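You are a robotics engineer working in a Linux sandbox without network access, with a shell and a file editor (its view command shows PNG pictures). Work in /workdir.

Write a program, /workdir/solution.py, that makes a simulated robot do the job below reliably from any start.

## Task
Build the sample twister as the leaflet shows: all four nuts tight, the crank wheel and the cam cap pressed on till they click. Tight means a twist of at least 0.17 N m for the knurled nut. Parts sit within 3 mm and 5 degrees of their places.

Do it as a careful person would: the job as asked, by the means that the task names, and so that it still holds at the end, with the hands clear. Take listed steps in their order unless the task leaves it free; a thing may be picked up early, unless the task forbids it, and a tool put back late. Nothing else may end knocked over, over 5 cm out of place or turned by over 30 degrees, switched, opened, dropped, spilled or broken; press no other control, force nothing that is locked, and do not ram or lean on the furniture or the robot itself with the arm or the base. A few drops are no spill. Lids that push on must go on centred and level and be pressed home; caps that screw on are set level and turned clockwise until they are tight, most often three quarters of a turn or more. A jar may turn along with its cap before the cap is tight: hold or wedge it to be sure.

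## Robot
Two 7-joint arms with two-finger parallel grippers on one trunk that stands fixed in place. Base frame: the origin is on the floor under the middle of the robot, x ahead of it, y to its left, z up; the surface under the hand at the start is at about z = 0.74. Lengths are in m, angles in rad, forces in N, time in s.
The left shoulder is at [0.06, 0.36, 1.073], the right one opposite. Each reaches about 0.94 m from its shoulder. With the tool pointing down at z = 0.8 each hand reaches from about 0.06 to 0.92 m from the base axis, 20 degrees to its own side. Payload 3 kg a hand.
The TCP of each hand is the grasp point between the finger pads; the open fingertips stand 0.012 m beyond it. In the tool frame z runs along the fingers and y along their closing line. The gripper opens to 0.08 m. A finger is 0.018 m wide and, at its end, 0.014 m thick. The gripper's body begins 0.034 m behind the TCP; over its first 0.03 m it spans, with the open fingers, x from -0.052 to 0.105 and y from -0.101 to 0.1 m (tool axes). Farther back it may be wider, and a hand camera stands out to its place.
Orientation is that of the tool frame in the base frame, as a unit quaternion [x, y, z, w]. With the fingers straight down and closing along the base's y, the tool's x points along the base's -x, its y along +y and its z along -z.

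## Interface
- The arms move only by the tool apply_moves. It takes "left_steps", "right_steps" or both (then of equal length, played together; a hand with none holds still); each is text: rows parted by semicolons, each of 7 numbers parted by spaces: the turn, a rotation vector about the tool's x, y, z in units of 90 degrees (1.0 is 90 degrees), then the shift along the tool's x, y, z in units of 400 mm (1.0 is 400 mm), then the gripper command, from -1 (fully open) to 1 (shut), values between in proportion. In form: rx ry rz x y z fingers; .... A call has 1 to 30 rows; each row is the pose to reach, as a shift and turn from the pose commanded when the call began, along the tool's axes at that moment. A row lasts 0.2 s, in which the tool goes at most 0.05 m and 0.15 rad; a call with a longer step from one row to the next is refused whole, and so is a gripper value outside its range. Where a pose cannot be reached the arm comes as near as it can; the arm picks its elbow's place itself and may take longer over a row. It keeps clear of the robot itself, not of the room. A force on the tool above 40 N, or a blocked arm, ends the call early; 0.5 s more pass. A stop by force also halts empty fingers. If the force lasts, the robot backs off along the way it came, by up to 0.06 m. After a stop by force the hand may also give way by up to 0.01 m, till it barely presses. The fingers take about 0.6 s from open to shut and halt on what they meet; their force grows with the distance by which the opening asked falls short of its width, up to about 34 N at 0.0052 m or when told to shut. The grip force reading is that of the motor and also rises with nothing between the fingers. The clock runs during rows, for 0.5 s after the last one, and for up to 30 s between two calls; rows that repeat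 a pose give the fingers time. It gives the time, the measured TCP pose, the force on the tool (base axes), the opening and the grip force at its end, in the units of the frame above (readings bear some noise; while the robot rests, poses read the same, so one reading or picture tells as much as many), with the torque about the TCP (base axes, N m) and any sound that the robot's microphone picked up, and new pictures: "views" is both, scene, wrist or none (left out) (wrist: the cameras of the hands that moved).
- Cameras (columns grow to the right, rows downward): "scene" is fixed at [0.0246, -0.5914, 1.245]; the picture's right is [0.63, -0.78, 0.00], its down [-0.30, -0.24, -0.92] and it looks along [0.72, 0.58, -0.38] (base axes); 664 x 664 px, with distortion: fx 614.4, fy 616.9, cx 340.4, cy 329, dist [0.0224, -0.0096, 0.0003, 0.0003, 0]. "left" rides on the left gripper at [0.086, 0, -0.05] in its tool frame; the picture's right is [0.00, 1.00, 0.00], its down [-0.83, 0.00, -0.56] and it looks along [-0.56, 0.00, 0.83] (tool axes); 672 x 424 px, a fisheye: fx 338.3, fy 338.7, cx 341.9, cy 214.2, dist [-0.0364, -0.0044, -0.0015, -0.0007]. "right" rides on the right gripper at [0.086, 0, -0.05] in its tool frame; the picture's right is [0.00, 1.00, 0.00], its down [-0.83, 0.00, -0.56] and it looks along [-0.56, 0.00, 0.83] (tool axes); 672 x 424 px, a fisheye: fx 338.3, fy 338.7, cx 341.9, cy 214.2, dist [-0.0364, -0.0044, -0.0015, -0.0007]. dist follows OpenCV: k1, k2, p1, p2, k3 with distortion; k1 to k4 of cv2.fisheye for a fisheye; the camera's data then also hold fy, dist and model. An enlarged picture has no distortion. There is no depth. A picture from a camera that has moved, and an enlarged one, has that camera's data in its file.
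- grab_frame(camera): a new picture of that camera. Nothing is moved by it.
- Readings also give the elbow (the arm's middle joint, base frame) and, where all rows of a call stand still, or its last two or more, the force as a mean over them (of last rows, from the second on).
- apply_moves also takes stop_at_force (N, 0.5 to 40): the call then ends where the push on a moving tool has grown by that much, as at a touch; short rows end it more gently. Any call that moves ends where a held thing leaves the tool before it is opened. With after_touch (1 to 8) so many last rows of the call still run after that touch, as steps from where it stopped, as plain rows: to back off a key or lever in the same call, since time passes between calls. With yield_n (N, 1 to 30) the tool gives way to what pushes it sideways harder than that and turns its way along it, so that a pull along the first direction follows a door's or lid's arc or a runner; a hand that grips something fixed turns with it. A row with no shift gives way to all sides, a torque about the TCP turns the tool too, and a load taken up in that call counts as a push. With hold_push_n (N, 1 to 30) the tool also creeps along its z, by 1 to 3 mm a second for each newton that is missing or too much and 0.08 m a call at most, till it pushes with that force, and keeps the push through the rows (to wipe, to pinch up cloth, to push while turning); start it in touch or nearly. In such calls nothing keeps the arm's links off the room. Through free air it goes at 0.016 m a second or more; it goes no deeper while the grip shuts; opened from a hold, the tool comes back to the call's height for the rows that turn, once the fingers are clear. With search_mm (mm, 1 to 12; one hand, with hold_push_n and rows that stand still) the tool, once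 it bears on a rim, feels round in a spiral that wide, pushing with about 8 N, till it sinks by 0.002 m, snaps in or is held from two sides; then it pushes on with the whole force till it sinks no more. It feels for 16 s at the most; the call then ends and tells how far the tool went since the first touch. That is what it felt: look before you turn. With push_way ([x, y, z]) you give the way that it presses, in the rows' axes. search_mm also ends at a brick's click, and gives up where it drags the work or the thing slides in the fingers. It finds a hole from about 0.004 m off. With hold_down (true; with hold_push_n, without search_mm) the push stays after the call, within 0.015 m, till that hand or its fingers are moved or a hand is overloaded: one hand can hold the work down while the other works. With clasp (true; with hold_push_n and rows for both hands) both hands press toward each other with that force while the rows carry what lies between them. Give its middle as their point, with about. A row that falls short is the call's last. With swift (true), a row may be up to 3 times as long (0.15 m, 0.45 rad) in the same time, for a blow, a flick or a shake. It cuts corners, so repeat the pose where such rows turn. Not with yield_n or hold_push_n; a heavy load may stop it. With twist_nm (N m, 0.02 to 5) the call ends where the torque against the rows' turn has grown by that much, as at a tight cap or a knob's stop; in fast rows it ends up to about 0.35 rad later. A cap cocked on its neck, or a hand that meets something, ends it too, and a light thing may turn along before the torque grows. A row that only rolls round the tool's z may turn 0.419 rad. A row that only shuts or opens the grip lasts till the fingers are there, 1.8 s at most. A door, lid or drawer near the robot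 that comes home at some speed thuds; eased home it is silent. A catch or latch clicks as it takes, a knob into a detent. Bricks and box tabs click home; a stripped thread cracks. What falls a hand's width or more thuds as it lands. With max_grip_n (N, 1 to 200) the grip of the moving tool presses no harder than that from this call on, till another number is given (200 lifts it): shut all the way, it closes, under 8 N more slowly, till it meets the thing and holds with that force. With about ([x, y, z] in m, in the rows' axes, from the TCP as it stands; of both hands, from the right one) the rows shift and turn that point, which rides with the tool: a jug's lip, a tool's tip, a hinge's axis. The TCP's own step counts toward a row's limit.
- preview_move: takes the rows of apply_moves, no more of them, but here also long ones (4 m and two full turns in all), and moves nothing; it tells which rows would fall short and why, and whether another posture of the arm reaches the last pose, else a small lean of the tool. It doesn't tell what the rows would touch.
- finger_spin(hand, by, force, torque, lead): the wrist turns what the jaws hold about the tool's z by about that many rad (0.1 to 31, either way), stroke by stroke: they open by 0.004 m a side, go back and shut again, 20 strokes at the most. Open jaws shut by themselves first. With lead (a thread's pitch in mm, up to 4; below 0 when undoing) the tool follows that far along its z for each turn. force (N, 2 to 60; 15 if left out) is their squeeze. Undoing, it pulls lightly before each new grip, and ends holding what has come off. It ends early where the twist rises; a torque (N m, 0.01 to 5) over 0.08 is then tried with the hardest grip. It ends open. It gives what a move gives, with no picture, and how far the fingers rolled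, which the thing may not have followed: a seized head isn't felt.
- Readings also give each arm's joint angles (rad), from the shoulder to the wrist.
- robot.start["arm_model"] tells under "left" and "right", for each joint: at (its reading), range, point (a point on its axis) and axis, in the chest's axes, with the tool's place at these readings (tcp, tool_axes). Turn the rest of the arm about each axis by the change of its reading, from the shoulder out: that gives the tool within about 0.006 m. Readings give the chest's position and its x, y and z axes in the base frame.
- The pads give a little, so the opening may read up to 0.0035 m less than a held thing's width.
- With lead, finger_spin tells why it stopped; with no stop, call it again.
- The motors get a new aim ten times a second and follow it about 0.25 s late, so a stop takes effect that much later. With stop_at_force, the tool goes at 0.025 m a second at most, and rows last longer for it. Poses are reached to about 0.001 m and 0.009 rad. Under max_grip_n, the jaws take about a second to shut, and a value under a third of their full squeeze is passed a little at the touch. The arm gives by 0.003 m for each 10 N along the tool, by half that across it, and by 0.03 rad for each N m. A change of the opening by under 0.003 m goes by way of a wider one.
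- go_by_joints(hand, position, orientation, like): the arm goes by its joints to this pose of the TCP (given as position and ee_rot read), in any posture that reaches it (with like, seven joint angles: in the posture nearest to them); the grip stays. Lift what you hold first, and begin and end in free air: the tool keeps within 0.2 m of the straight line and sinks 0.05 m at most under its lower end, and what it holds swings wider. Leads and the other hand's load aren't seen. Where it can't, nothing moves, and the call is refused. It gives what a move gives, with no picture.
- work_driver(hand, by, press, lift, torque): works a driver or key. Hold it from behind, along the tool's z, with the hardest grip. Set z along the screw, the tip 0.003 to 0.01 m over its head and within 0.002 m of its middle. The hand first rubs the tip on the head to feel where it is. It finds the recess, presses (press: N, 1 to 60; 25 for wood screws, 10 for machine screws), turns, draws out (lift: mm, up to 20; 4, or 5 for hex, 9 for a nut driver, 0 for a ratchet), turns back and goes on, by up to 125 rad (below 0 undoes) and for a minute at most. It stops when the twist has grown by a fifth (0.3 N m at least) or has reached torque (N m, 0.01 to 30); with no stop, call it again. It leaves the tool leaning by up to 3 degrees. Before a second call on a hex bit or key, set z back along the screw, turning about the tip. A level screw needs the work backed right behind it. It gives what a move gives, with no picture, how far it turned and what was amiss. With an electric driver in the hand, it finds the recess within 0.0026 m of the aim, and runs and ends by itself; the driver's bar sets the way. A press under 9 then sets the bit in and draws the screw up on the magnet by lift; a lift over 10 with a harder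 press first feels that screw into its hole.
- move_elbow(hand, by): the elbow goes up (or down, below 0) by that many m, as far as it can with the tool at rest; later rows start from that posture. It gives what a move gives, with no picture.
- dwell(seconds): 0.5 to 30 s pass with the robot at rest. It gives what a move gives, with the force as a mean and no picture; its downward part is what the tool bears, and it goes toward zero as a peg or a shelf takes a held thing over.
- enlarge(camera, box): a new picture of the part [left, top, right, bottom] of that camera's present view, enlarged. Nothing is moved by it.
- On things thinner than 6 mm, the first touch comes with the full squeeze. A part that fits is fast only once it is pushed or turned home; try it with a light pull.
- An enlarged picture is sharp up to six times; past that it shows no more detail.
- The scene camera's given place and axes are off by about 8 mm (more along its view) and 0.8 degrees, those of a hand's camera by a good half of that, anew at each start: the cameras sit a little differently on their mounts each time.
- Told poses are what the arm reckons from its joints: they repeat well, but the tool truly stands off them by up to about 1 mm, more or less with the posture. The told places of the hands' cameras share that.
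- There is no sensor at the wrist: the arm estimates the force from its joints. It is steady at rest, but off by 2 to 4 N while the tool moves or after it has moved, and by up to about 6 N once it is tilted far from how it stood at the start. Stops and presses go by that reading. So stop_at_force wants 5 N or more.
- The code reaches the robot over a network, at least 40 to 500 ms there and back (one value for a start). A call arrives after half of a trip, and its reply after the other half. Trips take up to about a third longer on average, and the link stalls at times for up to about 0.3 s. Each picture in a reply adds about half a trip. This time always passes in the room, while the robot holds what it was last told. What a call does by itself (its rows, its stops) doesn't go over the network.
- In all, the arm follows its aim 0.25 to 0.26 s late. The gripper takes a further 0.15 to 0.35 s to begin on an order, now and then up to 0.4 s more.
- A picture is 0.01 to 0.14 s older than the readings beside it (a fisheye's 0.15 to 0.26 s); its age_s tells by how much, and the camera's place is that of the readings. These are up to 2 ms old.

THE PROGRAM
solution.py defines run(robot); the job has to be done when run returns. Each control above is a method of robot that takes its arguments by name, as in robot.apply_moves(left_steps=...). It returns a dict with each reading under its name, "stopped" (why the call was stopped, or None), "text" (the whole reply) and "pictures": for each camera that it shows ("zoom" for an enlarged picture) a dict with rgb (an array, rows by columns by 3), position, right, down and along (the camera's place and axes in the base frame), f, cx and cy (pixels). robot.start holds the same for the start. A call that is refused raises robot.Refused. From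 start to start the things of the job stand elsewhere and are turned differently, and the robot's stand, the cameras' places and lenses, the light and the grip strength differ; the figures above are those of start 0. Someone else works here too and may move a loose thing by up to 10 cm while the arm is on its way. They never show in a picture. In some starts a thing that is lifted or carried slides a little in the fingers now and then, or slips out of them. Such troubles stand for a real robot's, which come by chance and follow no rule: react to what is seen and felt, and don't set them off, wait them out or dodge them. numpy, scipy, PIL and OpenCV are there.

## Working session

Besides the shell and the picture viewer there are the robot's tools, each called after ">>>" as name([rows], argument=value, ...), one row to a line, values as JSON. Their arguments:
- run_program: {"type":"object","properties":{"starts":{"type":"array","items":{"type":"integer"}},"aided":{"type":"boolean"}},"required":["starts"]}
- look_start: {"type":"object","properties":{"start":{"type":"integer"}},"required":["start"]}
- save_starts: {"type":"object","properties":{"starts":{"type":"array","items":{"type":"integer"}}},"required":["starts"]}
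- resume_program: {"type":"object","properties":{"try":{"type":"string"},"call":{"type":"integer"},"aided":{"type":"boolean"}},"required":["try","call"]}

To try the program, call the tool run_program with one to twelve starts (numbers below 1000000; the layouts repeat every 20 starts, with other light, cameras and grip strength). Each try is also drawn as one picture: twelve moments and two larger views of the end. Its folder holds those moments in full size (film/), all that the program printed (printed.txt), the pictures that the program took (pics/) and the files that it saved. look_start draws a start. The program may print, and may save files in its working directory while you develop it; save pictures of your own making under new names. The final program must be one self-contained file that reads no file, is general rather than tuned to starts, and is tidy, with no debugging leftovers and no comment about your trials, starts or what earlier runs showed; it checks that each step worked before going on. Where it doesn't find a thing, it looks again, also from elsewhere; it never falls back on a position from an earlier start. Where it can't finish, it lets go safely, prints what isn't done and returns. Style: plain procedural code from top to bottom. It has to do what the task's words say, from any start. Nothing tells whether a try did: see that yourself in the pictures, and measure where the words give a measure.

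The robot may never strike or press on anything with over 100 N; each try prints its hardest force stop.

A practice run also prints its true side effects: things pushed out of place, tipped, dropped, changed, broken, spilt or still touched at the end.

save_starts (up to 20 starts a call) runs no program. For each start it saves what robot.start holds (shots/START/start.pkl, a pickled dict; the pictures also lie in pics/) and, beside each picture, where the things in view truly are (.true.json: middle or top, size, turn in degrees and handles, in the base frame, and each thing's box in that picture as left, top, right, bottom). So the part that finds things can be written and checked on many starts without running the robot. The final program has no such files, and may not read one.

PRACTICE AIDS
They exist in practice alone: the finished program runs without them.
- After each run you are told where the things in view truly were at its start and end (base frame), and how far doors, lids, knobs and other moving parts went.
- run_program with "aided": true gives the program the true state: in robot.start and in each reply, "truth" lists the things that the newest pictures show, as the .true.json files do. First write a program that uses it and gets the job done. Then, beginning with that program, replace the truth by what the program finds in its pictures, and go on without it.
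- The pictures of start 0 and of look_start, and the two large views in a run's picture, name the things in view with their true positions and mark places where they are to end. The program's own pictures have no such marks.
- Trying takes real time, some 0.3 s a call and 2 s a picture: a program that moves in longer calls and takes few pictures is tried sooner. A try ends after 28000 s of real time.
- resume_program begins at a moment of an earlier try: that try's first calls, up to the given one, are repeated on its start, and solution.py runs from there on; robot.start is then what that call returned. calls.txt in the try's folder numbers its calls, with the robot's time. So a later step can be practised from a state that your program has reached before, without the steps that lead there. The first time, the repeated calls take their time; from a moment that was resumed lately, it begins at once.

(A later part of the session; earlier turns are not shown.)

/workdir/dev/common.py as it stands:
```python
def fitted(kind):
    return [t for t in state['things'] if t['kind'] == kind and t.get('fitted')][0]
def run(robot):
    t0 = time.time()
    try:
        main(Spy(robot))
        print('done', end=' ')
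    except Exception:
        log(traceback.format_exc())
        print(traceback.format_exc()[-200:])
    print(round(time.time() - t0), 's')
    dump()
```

```bash
cd /workdir; ls; ls src dev; wc -l src/*.py dev/*.py; cat dev/build.sh; cat src/a_base.py
```

```text
__pycache__
dev
pics
runs
shots
solution.py
src
start0
dev:
build.sh
common.py
dims.json
dims.py
exp.py
fit2.py
fit3.py
fit4.py
geo.py
hooks.py
lg.sh
lib0.py
off.py
sheet.py
t.py
t2.py
t3.py
v.py

src:
a_base.py
b_motion.py
c_vision.py
d_find.py
e_bed.py
f_handle.py
g_build.py
  308 src/a_base.py
   77 src/b_motion.py
  343 src/c_vision.py
  212 src/d_find.py
  102 src/e_bed.py
  222 src/f_handle.py
   40 src/g_build.py
   12 dev/common.py
  126 dev/dims.py
    5 dev/exp.py
   36 dev/fit2.py
   29 dev/fit3.py
   34 dev/fit4.py
   82 dev/geo.py
   63 dev/hooks.py
   81 dev/lib0.py
   70 dev/off.py
   16 dev/sheet.py
   10 dev/t.py
   17 dev/t2.py
   20 dev/t3.py
    8 dev/v.py
 1913 total
#!/bin/bash
# build.sh [devfile]
cd /workdir; cat src/[a-y]_*.py > solution.py
if [ -n "$1" ]; then cat dev/hooks.py dev/common.py "$1" >> solution.py; else cat src/z_*.py >> solution.py; fi
python3 -m py_compile solution.py && wc -l solution.py
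"""Builds the sample twister. Lengths are in mm, angles in degrees, poses are 4 x 4 matrices."""
from functools import cache

import cv2
import numpy as np
from numpy.linalg import inv, norm
from scipy.spatial.transform import Rotation

HANDS = ("left", "right")
SIDE = {"left": 1, "right": -1}
TABLE = 740.0            # height of the bench top
BOARD = 9.0              # thickness of the boards that the parts lie on
FINGERTIP = 12.0         # the fingertips stand this far beyond the TCP
X, Y, Z = np.eye(3)

state = {}               # the robot, its last readings and all that has been seen of the bench


class Stuck(Exception):
    """The job cannot be taken further."""


# ---------------------------------------------------------------- geometry

def pose(place=(0, 0, 0), turn=None):
    T = np.eye(4)
    T[:3, 3] = place
    if turn is not None:
        T[:3, :3] = turn
    return T


def rot(axis, angle):
    return Rotation.from_euler(axis, angle, degrees=True).as_matrix()


def from_vector(v):
    return pose(v[:3], Rotation.from_rotvec(v[3:], degrees=True).as_matrix())


def to_vector(T):
    return np.r_[T[:3, 3], Rotation.from_matrix(T[:3, :3]).as_rotvec(degrees=True)]


def carry_points(T, points):
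    return np.asarray(points, float) @ T[:3, :3].T + T[:3, 3]


def raised(T, height):
    return pose((0, 0, height)) @ T


def wrap(angle):
    return (angle + 180) % 360 - 180


def yaw_of(T):
    return np.degrees(np.arctan2(T[1, 0] - T[0, 1], T[0, 0] + T[1, 1]))


def hand_pose(place, yaw=0, lean=0):
    """Fingers down. At yaw 0 they close along y with the camera at -x; lean points them to +x."""
    return pose(place, rot("z", yaw) @ rot("y", -lean) @ np.diag([-1.0, 1, -1]))


def hand_yaw(T):
    return np.degrees(np.arctan2(-T[0, 1], T[1, 1]))


# ---------------------------------------------------------------- shapes of the parts
# A shape is a list of (form, a, b, radius). Boxes, whose edges are rounded by the radius, and rods
# are solid and show all their edges. A slab is a box that shows only its outline, a core is a box
# without edges, a tube is a rod that shows only its flanks, and lines and rims are edges alone.

BOXES, RODS = ("box", "slab", "core"), ("rod", "tube")


def piece(form, a, b, radius=0.0):
    return [(form, np.array(a, float), np.array(b, float), radius)]


def box(x0, x1, y0, y1, z0, z1, form="box", rounding=0.5):
    return piece(form, (x0, y0, z0), (x1, y1, z1), rounding)


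def post(x, y, z0, z1, radius, form="rod"):
    return piece(form, (x, y, z0), (x, y, z1), radius)


def axle(x0, x1, radius, z=0, form="rod"):
    return piece(form, (x0, 0, z), (x1, 0, z), radius)


def rim(x, y, z, radius, axis=Z):
    return piece("rim", (x, y, z), axis, radius)


def lines(*points):
    return [p for a, b in zip(points, points[1:]) for p in piece("line", a, b)]


def bearing_half(height, notch_z, notch_way):
    """A bar with two stud holes and a half-round seat in its top (-1) or bottom (1)."""
    arc = [(13.4 * np.cos(a), notch_z + notch_way * 13.4 * np.sin(a)) for a in np.linspace(0, np.pi, 11)]
    flat_z = height - notch_z
    profile = [(42, notch_z)] + arc + [(-42, notch_z), (-42, flat_z), (42, flat_z), (42, notch_z)]
    shape = box(-10, 10, -42, 42, *sorted((flat_z, notch_z + notch_way * 13.3)), "core")
    for s in (-1, 1):
        shape += box(-10, 10, *sorted((13.3 * s, 42 * s)), 0, height, "core")
        shape += lines(*[(10 * s, y, z) for y, z in profile])
        shape += rim(0, 30 * s, height, 3.4) + rim(0, 30 * s, 0, 3.4)
        for y, z in ((42, 0), (42, height), (13.3, notch_z)):
            shape += lines((-10, y * s, z), (10, y * s, z))
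    return shape


def coil(way):
    """The outer edge of the spring's last turn at one of its ends."""
    return lines(*[(way * (17.2 - 4.6 * a / np.pi / 2), -way * 9.3 * np.sin(a), -9.3 * np.cos(a))
                   for a in np.linspace(0, 2 * np.pi, 15)])


HOOK = [(-65, 0, 0), (-80, 0, 0), (-85, 4.6, 0), (-90, 1, 0), (-87.5, -5, 0)]
STUDS = [(x, y) for x in (60, 125) for y in (30, -30)]
STUD_TOP = 96.0
DECK = 16.0              # top of the bed's plate
PIN = -18.2              # y of the pin on the slide

SHAPES = {
    "bed": box(-145.4, 145.4, -52.3, 52.3, 2.1, DECK, "slab", 4.2)
    + box(-138, -129.8, -48.5, 26.5, DECK, 27.1, rounding=1.3)
    + box(-130, -52.5, -48.5, -40.5, DECK, 27.1, rounding=1.3)
    + box(-130, -52.5, 18.1, 26.5, DECK, 27.1, rounding=1.3)
    + box(-17.4, -5.2, -14.7, 14.7, DECK, 40, rounding=1.3)
    + box(-53.5, -17.4, -14.7, -10.5, DECK, 23.7, rounding=1.3)
    + box(-53.5, -17.4, 10.5, 14.7, DECK, 23.7, rounding=1.3)
    + [p for x, y in STUDS for p in post(x, y, DECK, 95, 3, "tube") + rim(x, y, STUD_TOP, 2)],
    "block": bearing_half(44, 44, -1),
    "cover": bearing_half(22, 0, 1),
    "shaft": axle(-64.9, 62.3, 7) + axle(62.3, 75.7, 4) + rim(76.9, 0, 0, 2.8, X)
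    + [p for a, b in zip(HOOK, HOOK[1:]) for p in piece("tube", a, b, 1.25)]
    + [p for s in (-1, 1) for p in axle(*sorted((24.5 * s, 40.7 * s)), 13) + rim(41.8 * s, 0, 0, 12, X)
       + axle(*sorted((19.1 * s, 20.8 * s)), 15.45) + rim(17.9 * s, 0, 0, 14.2, X)],
    "nut": post(0, 0, 5.5, 14.85, 12.35) + post(0, 0, 0, 5.5, 7)
    + rim(0, 0, 0, 4) + rim(0, 0, 15.6, 11.5) + rim(0, 0, 15.6, 4.05) + rim(0, 0, 14.85, 3.2),
    "wheel": axle(0, 12.5, 29.05) + axle(12.5, 17.3, 7.1) + axle(12.5, 43.5, 4.9, z=-20)
    + rim(0, 0, 0, 4, X),
    "slide": box(-37.5, 37.5, -29, 29, 0, 36, rounding=1.4) + box(-30, 36.6, 11.9, 29, 35.5, 51.8)
    + box(-30.3, 30.3, -6.6, -3.3, 35.5, 38.6, rounding=0.2)
    + box(-30.4, -25.8, -1.7, 11.9, 35.5, 40.6, rounding=0.2) + box(25.8, 30.4, -1.7, 11.9, 35.5, 40.6, rounding=0.2)
    + post(0, PIN, 35.5, 39.1, 9) + post(0, PIN, 39.1, 64, 4) + rim(0, PIN, 65.3, 2.8),
    "spring": axle(-12.6, 12.6, 9.6, form="tube") + coil(-1) + coil(1),
    "jaw": box(-25, 25, -6.6, 6.6, 0, 15.8, rounding=1.3),
    "lever": post(0, 0, 0, 13.4, 15) + rim(0, 0, 13.4, 4.3) + rim(0, 0, 0, 4.3)
    + piece("tube", (0, -15, 7), (0, -26, 7), 4.5) + piece("rod", (0, -26.1, 7), (0, -66.4, 7), 7),
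    "cap": post(0, 0, 0, 13.5, 8.95) + post(0, 0, 13.5, 15.5, 6.8, "tube") + rim(0, 0, 15.6, 7) + rim(0, 0, 0, 4.5),
}

# The colour of each part, points inside it that show that colour, and the turn about its own z
# after which it looks the same (0 for any turn).
LOOKS = {
    "bed": ("blue", [(x, y, 14) for x in (-100, -30, 20, 90, 135) for y in (-25, 0, 38)], 360),
    "block": ("grey", [(x, y, 43) for x in (-5, 5) for y in (-38, -20, 20, 38)], 180),
    "cover": ("grey", [(x, y, 21) for x in (-5, 5) for y in (-38, -15, 15, 38)], 180),
    "shaft": ("grey", [(x, 0, 2) for x in (-56, -33, -8, 0, 8, 33, 54)]
              + [(x, y, 0) for x in (66, 70, 74) for y in (-2.2, 2.2)], 360),
    "nut": ("brass", [(6, 0, 11), (-6, 0, 11), (0, 6, 11), (0, -6, 11)], 0),
    "wheel": ("red", [(6, y, z) for y in (-16, 0, 16) for z in (0, 16)], 360),
    "slide": ("blue", [(x, y, 25) for x in (-30, -18, 18, 30) for y in (-24, -16)], 360),
    "spring": ("dark", [(x, y, 0) for x in (-10, 0, 10) for y in (-4, 4)], 180),
    "jaw": ("brass", [(x, 0, 9) for x in (-20, -10, 0, 10, 20)], 180),
    "lever": ("grey", [(9, 0, 12), (-9, 0, 12), (0, 9, 12), (0, -33, 8), (0, -46, 8), (0, -59, 8)], 360),
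    "cap": ("dark", [(4, 0, 9), (-4, 0, 9), (0, 4, 9), (0, -4, 9)], 0),
}
AXIS_HEIGHT = {"shaft": 15.5, "wheel": 29.1, "spring": 9.6}    # these have their origin on their axis

# Log(red / green) and log(blue / green) of the materials, in a picture that is balanced for white.
TINTS = {"green": (-0.15, -0.135), "wood": (0.15, -0.32), "brass": (0.24, -0.8), "red": (0.65, -0.1),
         "blue": (-0.22, 0.18), "grey": (0.03, -0.05)}


def finger_shape(opening):
    shape = []
    for s in (-1, 1):
        for half, thickness, z0, z1 in ((9, 15, -6, FINGERTIP), (10, 21, -14, -5), (11, 28, -40, -13)):
            shape += box(-half, half, *sorted((s * opening / 2, s * (opening / 2 + thickness))), z0, z1, "core")
    return shape


def hand_shape(opening):
    """What the camera sees of its own hand, in the tool frame."""
    return finger_shape(opening) + box(-22, 22, -102, 102, -65, -34, "core")


def gripper_shape(opening):
    """The hand, the box on its back, the camera and the wrist, in the tool frame."""
    return (hand_shape(opening) + box(-32, 32, -104, 104, -110, -64, "core")
            + box(-52, -21, -17, 17, -110, -40, "core") + box(66, 106, -19, 19, -110, -33, "core")
            + box(-60, 60, -60, 60, -260, -110, "core"))


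def solids(shape):
    return [solid for solid in shape if solid[0] in BOXES + RODS]


def corners(shape, grow=0.0):
    """The corners of the boxes of a shape and points round the ends of its rods."""
    points = []
    for form, a, b, radius in solids(shape):
        if form in BOXES:
            points.append(np.stack(np.meshgrid(*np.c_[a - grow, b + grow]), -1).reshape(8, 3))
        else:
            axis = (b - a) / norm(b - a)
            points += [end + (radius + grow) * circle(axis, 16) for end in (a - grow * axis, b + grow * axis)]
    return np.vstack(points)


def circle(axis, count):
    """Unit vectors evenly spread round an axis."""
    u = np.cross(axis, Z if abs(axis[2]) < 0.9 else X)
    u /= norm(u)
    angle = np.linspace(0, 2 * np.pi, count, endpoint=False)[:, None]
    return np.cos(angle) * u + np.sin(angle) * np.cross(axis, u)


def middle_of(kind):
    points = corners(SHAPES[kind])
    return (points.min(0) + points.max(0)) / 2


def radius_of(kind):
    """The radius of the ball round a part's middle that holds all of it."""
    return norm(corners(SHAPES[kind]) - middle_of(kind), axis=1).max()


def outline(shape, eye, spacing):
    """Points on the edges of a shape as seen from eye, and the edges' directions there."""
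    points, ways = [], []

    def add_line(a, b):
        length = norm(b - a)
        count = max(1, int(length / spacing))
        share = 0.5 + ((np.arange(count) + 0.5) / count - 0.5) * max(0.5, 1 - 1.5 / length)
        points.append(a + share[:, None] * (b - a))
        ways.append(np.tile((b - a) / length, (count, 1)))

    def add_circle(centre, axis, radius):
        spokes = circle(axis, max(12, int(6.3 * radius / spacing)))
        points.append(centre + radius * spokes)
        ways.append(np.cross(axis, spokes))

    for form, a, b, radius in shape:
        if form == "line":
            add_line(a, b)
        elif form == "rim":
            add_circle(a, b, radius)
        elif form in ("box", "slab"):
            for i, j, k in ((0, 1, 2), (1, 2, 0), (2, 0, 1)):
                for signs in ((-1, -1), (-1, 1), (1, -1), (1, 1)):
                    inner = ((a + b) / 2)[[j, k]] + signs * ((b - a)[[j, k]] / 2 - radius)
                    facing = signs * (eye[[j, k]] - inner)
                    if facing.max() > 0 and (form == "box" or facing.min() < 0):
                        out = abs(facing[::-1]) if facing.min() < 0 else np.ones(2)
                        start, end = a.copy(), b.copy()
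                        start[[j, k]] = end[[j, k]] = inner + radius * (signs * out) / norm(out)
                        add_line(start, end)
        elif form in RODS:
            axis = (b - a) / norm(b - a)
            out = eye - a - axis * ((eye - a) @ axis)
            if norm(out) > radius:
                cos = radius / norm(out)
                out = out / norm(out)
                for s in (-1, 1):
                    flank = radius * (cos * out + s * np.sqrt(1 - cos ** 2) * np.cross(axis, out))
                    add_line(a + flank, b + flank)
            if form == "rod":
                add_circle(a, axis, radius)
                add_circle(b, axis, radius)
    return np.vstack(points), np.vstack(ways)


def hidden(shape, points, eye, skin=0.25):
    """Which points the solids of a shape hide from eye; skin shrinks the solids."""
    rays = eye - points
    lengths = norm(rays, axis=1)
    rays = rays / lengths[:, None] + 1e-9
    covered = np.zeros(len(points), bool)
    for form, a, b, radius in shape:
        if form in BOXES:
            shrink = skin + 0.3 * radius * (form != "core")
            t0, t1 = (a + shrink - points) / rays, (b - shrink - points) / rays
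            enter, leave = np.minimum(t0, t1).max(1), np.maximum(t0, t1).min(1)
        elif form in RODS:
            height = norm(b - a)
            axis = (b - a) / height
            along, speed = (points - a) @ axis, rays @ axis
            p, w = points - a - along[:, None] * axis, rays - speed[:, None] * axis
            ww, pw = (w * w).sum(1) + 1e-12, (p * w).sum(1)
            root = np.sqrt(np.maximum(pw ** 2 - ww * ((p * p).sum(1) - (radius - skin) ** 2), 0))
            t0, t1 = (skin - along) / speed, (height - skin - along) / speed
            enter = np.maximum((-pw - root) / ww, np.minimum(t0, t1))
            leave = np.minimum((-pw + root) / ww, np.maximum(t0, t1))
        else:
            continue
        covered |= (leave > np.maximum(enter, 0)) & (enter < lengths)
    return covered
```

```bash
cd /workdir; cat src/b_motion.py src/c_vision.py
```

```text
# ---------------------------------------------------------------- moving the arms

def command(control, **arguments):
    """Calls one of the robot's controls and keeps the readings that it returns."""
    reply = getattr(state["robot"], control)(**arguments)
    state["readings"].update(reply)
    state["heard"] += reply.get("heard") or ""
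    return reply


def tool(hand):
    readings = state["readings"]
    return pose(np.array(readings[hand + "_position"]) * 1000,
                Rotation.from_quat(readings[hand + "_ee_rot"]).as_matrix())


def opening(hand):
    return state["readings"][hand + "_grip_width"] * 1000


def force(hand):
    return np.array(state["readings"][hand + "_force"])


def path_rows(start, goals, step, turn):
    rows = []
    for goal in goals:
        change = to_vector(inv(start) @ goal)
        count = int(np.ceil(max(norm(change[:3]) / step, norm(change[3:]) / turn) - 1e-6))
        rows += [start @ from_vector(change * (i + 1) / count) for i in range(count)]
        start = goal
    return rows or [start]


def rows_text(hand, start, rows):
    fingers = 1 - state["fingers"][hand] / 40
    changes = [to_vector(inv(start) @ row) for row in rows]
    return "; ".join(" ".join(f"{v:.6f}" for v in (*c[3:] / 90, *c[:3] / 400, fingers)) for c in changes)


def move(hand, *goals, step=45.0, turn=8.0, rest=0, **options):
    """Leads the TCP through the goals, step mm and turn degrees a row. Tells why it stopped early."""
    start = tool(hand)
    rows = path_rows(start, goals, step, turn)
    rows += rows[-1:] * rest
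    for first in range(0, len(rows), 30):
        batch = rows[first:first + 30]
        reply = command("apply_moves", **{hand + "_steps": rows_text(hand, start, batch)}, **options)
        if reply["stopped"]:
            return reply["stopped"]
        start = batch[-1]
    return None


def ease_off(hand, aim):
    """Takes the strain off an arm that has been held back from its aim."""
    move(hand, tool(hand) @ inv(aim) @ tool(hand))


def set_fingers(hand, width, **options):
    """Opens the fingers to a width, or shuts them with 0, and returns the width that they reach."""
    state["fingers"][hand] = min(width, 80)
    move(hand, tool(hand), **options)
    return opening(hand)


def shoulder(hand):
    return np.array([60, 360 * SIDE[hand], 1073])


def within_reach(hand, T):
    to_wrist = carry_points(T, (0, 0, -210)) - shoulder(hand)
    along = to_wrist @ T[:3, 2]
    across = norm(to_wrist - along * T[:3, 2])
    return np.hypot(along, across - 88) < 709


# ---------------------------------------------------------------- pictures

CAMERA = pose((86, 0, -50), np.c_[Y, (-0.8275, 0, -0.5615), (-0.5615, 0, 0.8275)])   # in the tool frame


def project(lens, points):
    """Pixels of points that are given in the camera's frame."""
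    if lens.get("model") == "fisheye":
        off_axis = np.hypot(points[..., 0], points[..., 1]) + 1e-9
        angle = np.arctan2(off_axis, points[..., 2])
        scale = angle * np.polyval([*lens["dist"][::-1], 1], angle ** 2) / off_axis
    else:
        scale = 1 / np.maximum(points[..., 2], 1e-3)
    return np.stack([lens["cx"] + lens["f"] * scale * points[..., 0],
                     lens["cy"] + lens.get("fy", lens["f"]) * scale * points[..., 1]], -1)


def take_picture(hand, centre=None, radius=None):
    """The whole view of a hand's camera, or an enlargement of the ball round centre."""
    if centre is None:
        picture = state["robot"].grab_frame(camera=hand)["pictures"][hand]
    else:
        lens = state["lens"][hand]
        point = carry_points(inv(tool(hand) @ CAMERA @ state["mount"][hand]), centre)
        size = np.array(lens["rgb"].shape[1::-1])
        half = np.clip(lens["f"] * radius / norm(point), 56, size[1] / 2)
        middle = np.clip(project(lens, point), half, size - half)
        corners = [int(v) for v in (*(middle - half), *(middle + half))]
        picture = state["robot"].enlarge(camera=hand, box=corners)["pictures"]["zoom"]
    axes = Rotation.from_matrix(np.c_[picture["right"], picture["down"], picture["along"]]).as_matrix()
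    return dict(picture, hand=hand, told=pose(np.array(picture["position"]) * 1000, axes),
                tool=tool(hand), opening=opening(hand), shift=np.zeros(3), cache={})


def camera_pose(picture):
    return pose(picture["shift"]) @ picture["told"] @ state["mount"][picture["hand"]]


def pixels_of(picture, points):
    return project(picture, carry_points(inv(camera_pose(picture)), points))


def sample(image, pixels):
    """Image values at pixels of shape (rows, columns, 2); zero outside of the image."""
    return cv2.remap(image, pixels.astype(np.float32), None, cv2.INTER_LINEAR)


def tints(picture):
    logs = np.log(cv2.GaussianBlur(picture["rgb"].astype(np.float32), (0, 0), 1.2) + 6)
    return np.dstack([logs[..., 0] - logs[..., 1], logs[..., 2] - logs[..., 1], logs[..., 1]])


def shadow(picture, shape, T, grow):
    """The pixels that the solids of a shape cover."""
    covered = np.zeros(picture["rgb"].shape[:2], np.uint8)
    for solid in solids(shape):
        pixels = np.clip(pixels_of(picture, carry_points(T, corners([solid], grow))), -2e4, 2e4)
        cv2.fillConvexPoly(covered, cv2.convexHull(pixels.astype(np.int32)), 1)
    return covered > 0


def colour_mask(picture, colour, others=()):
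    """Where a picture shows a colour, apart from the hand and from things that are known."""
    if "colours" not in picture["cache"]:
        red, blue, light = cv2.split(tints(picture) - state["white"][picture["hand"]])
        nearest = np.argmin([np.hypot(red - r, blue - b) for r, b in TINTS.values()], 0)
        masks = {name: nearest == i for i, name in enumerate(TINTS)}
        masks["dark"] = (masks["grey"] | (light < -0.9)) & (light < -0.25)
        free = ~shadow(picture, hand_shape(picture["opening"]), picture["tool"], 1)
        picture["cache"]["colours"] = {name: mask & free for name, mask in masks.items()}
    mask = picture["cache"]["colours"][colour].astype(np.float32)
    for other in others:
        body_is_background = LOOKS[other["kind"]][0] == "blue" and colour != "blue"
        mask[shadow(picture, SHAPES[other["kind"]][body_is_background:], other["pose"], 1.2)] = 0
    return mask


def disc(radius):
    return cv2.getStructuringElement(cv2.MORPH_ELLIPSE, (2 * max(1, round(radius)) + 1,) * 2)


def coil_gap(kind, scale):
    """Half the width, in pixels, of the gaps that are filled to make the spring look solid."""
    return round(2.2 * scale) if kind == "spring" else 0


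def gradients(picture, blur, gap):
    """Slopes of the three colours along x and y, scaled so that 100 just stands out of the grain."""
    if (blur, gap) not in picture["cache"]:
        if gap:
            balanced = (tints(picture) - state["white"][picture["hand"]])[..., :2]
            unlike = np.maximum(norm(balanced - TINTS["grey"], axis=2), 0.05).astype(np.float32)
            image = np.dstack([100 * cv2.morphologyEx(unlike, cv2.MORPH_OPEN, disc(gap))] * 3)
        else:
            image = np.sqrt(picture["rgb"].astype(np.float32) + 4) * 16
        image = cv2.GaussianBlur(image, (0, 0), blur)
        gx, gy = (cv2.Sobel(image, cv2.CV_32F, *order) * blur / 8 for order in ((1, 0), (0, 1)))
        grain = max(1.2, 2.5 * np.median(np.sqrt((gx ** 2 + gy ** 2).sum(2))))
        picture["cache"][blur, gap] = [np.clip(100 * g / grain, -3e4, 3e4).astype(np.int16) for g in (gx, gy)]
    return picture["cache"][blur, gap]


# ---------------------------------------------------------------- fitting shapes to edges
# A thing is a dict with its kind, its pose, and its slack: how far a fit may shift and turn it
# along its own axes.

ON_BENCH = np.array([6, 6, 0.2, 0.1, 0.1, 6])
FREE = np.array([4, 4, 4, 4, 4, 4.0])


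def new_thing(kind, T, slack=ON_BENCH):
    return {"kind": kind, "pose": T, "slack": slack}


def visible_edges(thing, picture, others, spacing):
    """Edge points of a thing that the picture can show, with the edges' directions."""
    eye = camera_pose(picture)[:3, 3]
    own_eye = carry_points(inv(thing["pose"]), eye)
    points, ways = outline(SHAPES[thing["kind"]], own_eye, spacing)
    pixels = pixels_of(picture, carry_points(thing["pose"], points))
    inside = ((pixels > 6) & (pixels < np.array(picture["rgb"].shape[1::-1]) - 7)).all(1)
    points, ways = points[inside], ways[inside]
    shown = ~hidden(SHAPES[thing["kind"]], points, own_eye)
    screens = [(SHAPES[o["kind"]], o["pose"], -0.3) for o in others if o is not thing]
    for shape, T, skin in screens + [(hand_shape(picture["opening"]), picture["tool"], -1.0)]:
        shown &= ~hidden(shape, carry_points(inv(T) @ thing["pose"], points), carry_points(inv(T), eye), skin)
    return points[shown], ways[shown]


def match_edges(thing, picture, others, reach):
    """Looks across each edge point, reach mm to either side, for the three clearest edges."""
    to_camera = inv(camera_pose(picture)) @ thing["pose"]
    points, ways = visible_edges(thing, picture, others, 1.5 if reach < 2 else 2.5)
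    if len(points) < 5:
        return None
    seen = carry_points(to_camera, points)
    normals = np.cross(seen, ways @ to_camera[:3, :3].T)
    normals /= norm(normals, axis=1)[:, None] + 1e-9
    pixels = project(picture, seen)
    per_mm = (project(picture, seen + 0.1 * normals) - pixels) / 0.1
    scale = np.median(norm(per_mm, axis=1))
    reach = max(reach, 2.5 / scale)
    offsets = np.linspace(-reach, reach, 2 * int(np.clip(reach * scale, 5, 20)) + 1)
    across = (per_mm / (norm(per_mm, axis=1)[:, None] + 1e-9))[:, None, :]
    spots = pixels[:, None] + offsets[:, None] * per_mm[:, None]
    gap = coil_gap(thing["kind"], scale)
    blur = max(1.2 if reach * scale < 16 else 2.5, 0.3 * gap)
    gx, gy = (sample(g, spots) / 100 for g in gradients(picture, blur, gap))
    slope = norm(gx * across[..., :1] + gy * across[..., 1:], axis=2)
    slant = norm(gy * across[..., :1] - gx * across[..., 1:], axis=2)
    before, here, after = slope[:, :-2], slope[:, 1:-1], slope[:, 2:]
    clear = (here >= after) & (here > before) & (here > 1) & (here > 1.7 * slant[:, 1:-1])
    between = 0.5 * (before - after) / np.minimum(before - 2 * here + after, -1e-6)
    found = offsets[1:-1] + np.clip(between, -0.5, 0.5) * (offsets[1] - offsets[0])
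    strength = np.where(clear, np.sqrt(here), 0)
    best = np.argsort(-strength * np.exp(-(found / reach) ** 2), 1)[:, :3]
    own_normals = normals @ to_camera[:3, :3]
    return {"found": np.take_along_axis(found, best, 1), "strength": np.take_along_axis(strength, best, 1),
            "reach": reach, "scale": scale, "thing": thing, "picture": picture,
            "by_thing": np.c_[own_normals, np.radians(np.cross(points, own_normals))],
            "by_mount": -np.c_[normals, np.radians(np.cross(seen, normals))],
            "by_shift": -normals @ camera_pose(picture)[:3, :3].T}


def edge_support(matches):
    """The share of a thing's edges that lie where they should, in the least supported direction."""
    if not matches:
        return 0.0
    hits = np.concatenate([((abs(m["found"]) < max(0.55, 1.2 / m["scale"])) & (m["strength"] > 0)).any(1)
                           for m in matches])
    if "held" in matches[0]["thing"]:
        return float(hits.sum() / (len(hits) + 2))
    weights = np.vstack([m["by_thing"][:, :2] for m in matches]) ** 2
    return float(min((hits @ weights / (weights.sum(0) + 2)).min(), hits.mean()))


def fit(things, pictures, others=(), reaches=(4, 2.5, 1.2, 0.7), wobble=0.0, calibrate=False):
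    """Moves the things till their edges meet those in the pictures, and notes each one's support.

    Each picture may have been taken wobble mm from its told place. With calibrate the camera's
    seat on the hand is fitted too."""
    hand = pictures[0]["hand"]
    everything = list(things) + list(others)
    guesses = [inv(thing["pose"]) for thing in things]
    mount_slack = np.array([6, 6, 10, 0.6, 0.6, 0.6]) * calibrate
    slack = np.concatenate([t["slack"] for t in things] + [[wobble] * 3 * len(pictures), mount_slack])
    stiffness = 1 / (slack + 1e-4) ** 2
    for reach in reaches:
        rows, matches = [], []
        for i, thing in enumerate(things):
            for j, picture in enumerate(pictures):
                match = match_edges(thing, picture, everything, reach)
                if match:
                    row = np.zeros((len(match["found"]), len(slack)))
                    row[:, 6 * i:6 * i + 6] = match["by_thing"]
                    row[:, 6 * len(things) + 3 * j:][:, :3] = match["by_shift"]
                    row[:, -6:] = match["by_mount"]
                    rows.append(row)
                    matches.append(match)
        if not matches:
            break
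        J = np.vstack(rows)
        found, strength = (np.vstack([m[key] for m in matches]) for key in ("found", "strength"))
        spread = np.concatenate([np.full((len(m["found"]), 1), m["reach"]) for m in matches])
        moved = np.concatenate([to_vector(g @ t["pose"]) for g, t in zip(guesses, things)]
                               + [p["shift"] for p in pictures] + [to_vector(state["mount"][hand])])
        moved[-6:] *= calibrate
        change = np.zeros(len(slack))
        for share in (1, 0.7, 0.5, 0.4, 0.3, 0.3, 0.25, 0.25):
            near = 1 / (1 + ((found - (J @ change)[:, None]) / (share * spread)) ** 2) ** 2
            weights = 4 * near * near * strength / ((near * strength).sum(1, keepdims=True) + 1e-9)
            change = np.linalg.solve((J.T * weights.sum(1)) @ J + np.diag(stiffness),
                                     J.T @ (weights * found).sum(1) - stiffness * moved)
        for i, thing in enumerate(things):
            thing["pose"] = thing["pose"] @ from_vector(change[6 * i:6 * i + 6])
        for j, picture in enumerate(pictures):
            picture["shift"] = picture["shift"] + change[6 * len(things) + 3 * j:][:3]
        if calibrate:
            state["mount"][hand] = state["mount"][hand] @ from_vector(change[-6:])
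    for thing in things:
        matches = [match_edges(thing, picture, everything, 1.2) for picture in pictures]
        thing["support"] = edge_support([m for m in matches if m])


def colour_support(thing, picture, others=()):
    """The share of a thing's probe points that show its colour and that no other thing covers."""
    colour, probes, _ = LOOKS[thing["kind"]]
    probes, eye = carry_points(thing["pose"], probes), camera_pose(picture)[:3, 3]
    shown = sample(colour_mask(picture, colour), pixels_of(picture, probes)[None])[0]
    for other in others:
        to_other = inv(other["pose"])
        shown *= ~hidden(SHAPES[other["kind"]], carry_points(to_other, probes), carry_points(to_other, eye), -1)
    return float(shown.mean())


# ---------------------------------------------------------------- finding parts in a picture

def edge_maps(picture, kind, scale, reach=1.2):
    """For eight directions: how clear an edge across it is within reach mm of each pixel, up to 255."""
    name = "edges", kind == "spring", reach
    if name not in picture["cache"]:
        gap = coil_gap(kind, scale)
        gx, gy = (g / np.float32(100) for g in gradients(picture, max(1.2, 0.3 * gap), gap))
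        total = np.sqrt((gx ** 2 + gy ** 2).sum(2)) + 1e-6
        maps = []
        for angle in np.arange(8) * np.pi / 8:
            slope = norm(gx * np.float32(np.cos(angle)) + gy * np.float32(np.sin(angle)), axis=2)
            clear = (85 * np.clip(slope - 0.7, 0, 3) * (slope / total) ** 8).astype(np.uint8)
            maps.append(cv2.GaussianBlur(cv2.dilate(clear, disc(reach * scale)), (0, 0), 0.45 * reach * scale))
        picture["cache"][name] = np.array(maps)
    return picture["cache"][name]


def edge_direction(run):
    return np.round(np.arctan2(run[..., 0], -run[..., 1]) / (np.pi / 8)).astype(int) % 8


def cells_of(picture, pixels):
    """The rows and columns of a picture that are nearest to the pixels."""
    cells = np.clip(np.round(pixels), 0, np.array(picture["rgb"].shape[1::-1]) - 1).astype(int)
    return cells[..., 1], cells[..., 0]


def edge_scores(kind, T, shifts, picture):
    """How well the edges of a part at pose T fit the picture after each of the shifts."""
    to_camera = inv(camera_pose(picture))
    centre = pose(shifts.mean(0)) @ T
    eye = carry_points(inv(centre), camera_pose(picture)[:3, 3])
    points, ways = outline(SHAPES[kind], eye, 10 if kind == "bed" else 4)
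    shown = ~hidden(SHAPES[kind], points, eye)
    points, ways = points[shown], ways[shown]
    seen = carry_points(to_camera @ centre, points)
    run = project(picture, carry_points(to_camera @ centre, points + ways)) - project(picture, seen)
    maps = edge_maps(picture, kind, picture["f"] / norm(eye))
    pixels = project(picture, seen + ((shifts - shifts.mean(0)) @ to_camera[:3, :3].T)[:, None])
    return maps[(edge_direction(run), *cells_of(picture, pixels))].mean(1) / 255


def upright(kind):
    return pose((0, 0, AXIS_HEIGHT.get(kind, 0)))


def guess_poses(kind, picture, centre, radius, count):
    """The likeliest poses of a part that stands upright on the bench."""
    colour, probes, period = LOOKS[kind]
    lie = upright(kind)
    mask = colour_mask(picture, colour)
    steps = np.arange(-radius, radius + 1, 2.5)
    grid = np.stack(np.meshgrid(centre[0] + steps, centre[1] + steps), -1).reshape(-1, 2)
    grid = np.c_[grid, bench_height(grid)]
    probes = carry_points(lie, probes)
    span = norm(probes[:, :2], axis=1).max()
    guesses = []
    for yaw in np.arange(0, max(period, 1), min(12, 190 / span)):
        turned = pose(turn=rot("z", yaw))
        spots, misses = grid, np.zeros(len(grid))
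        for probe in carry_points(turned, probes):
            misses += 1 - mask[cells_of(picture, pixels_of(picture, spots + probe))]
            keep = misses <= 0.3 * len(probes)
            spots, misses = spots[keep], misses[keep]
        tiles = (spots[:, :2] // 70) @ (1, 1000)
        for tile in np.unique(tiles):
            shifts = spots[tiles == tile]
            scores = edge_scores(kind, turned @ lie, shifts, picture) - 0.3 * misses[tiles == tile] / len(probes)
            for _ in range(3):
                best = scores.argmax()
                guesses.append((scores[best], pose(shifts[best]) @ turned @ lie))
                scores[norm(shifts - shifts[best], axis=1) < 12] = -1
    chosen = []
    for score, T in sorted(guesses, key=lambda guess: -guess[0]):
        if score > 0.15 and len(chosen) < count and not any(same_place(kind, T, c, 10, 25) for c in chosen):
            chosen.append(T)
    return chosen


def pose_error(kind, T, goal):
    """How far and by what angle a part is off a goal, apart from turns that do not change it."""
    change = inv(goal) @ T
    period = LOOKS[kind][2]
    if kind in AXIS_HEIGHT:
        cos = abs(change[0, 0]) if kind == "spring" else change[0, 0]
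    elif period == 0:
        cos = change[2, 2]
    else:
        cos = max((np.trace(change[:3, :3] @ rot("z", a)) - 1) / 2 for a in range(0, 360, period))
    return norm(change[:3, 3]), np.degrees(np.arccos(np.clip(cos, -1, 1)))


def same_place(kind, T, goal, distance, angle):
    off, turned = pose_error(kind, T, goal)
    return off < distance and turned < angle


def bench_height(points):
    """Height of the table or board under each point."""
    points = np.atleast_2d(points)[:, :2]
    heights = np.full(len(points), TABLE)
    for board in state["boards"]:
        local = carry_points(inv(board["pose"]), np.c_[points, np.zeros(len(points))])
        heights[(abs(local[:, :2]) < board["half"]).all(1)] = TABLE + BOARD
    return heights
```

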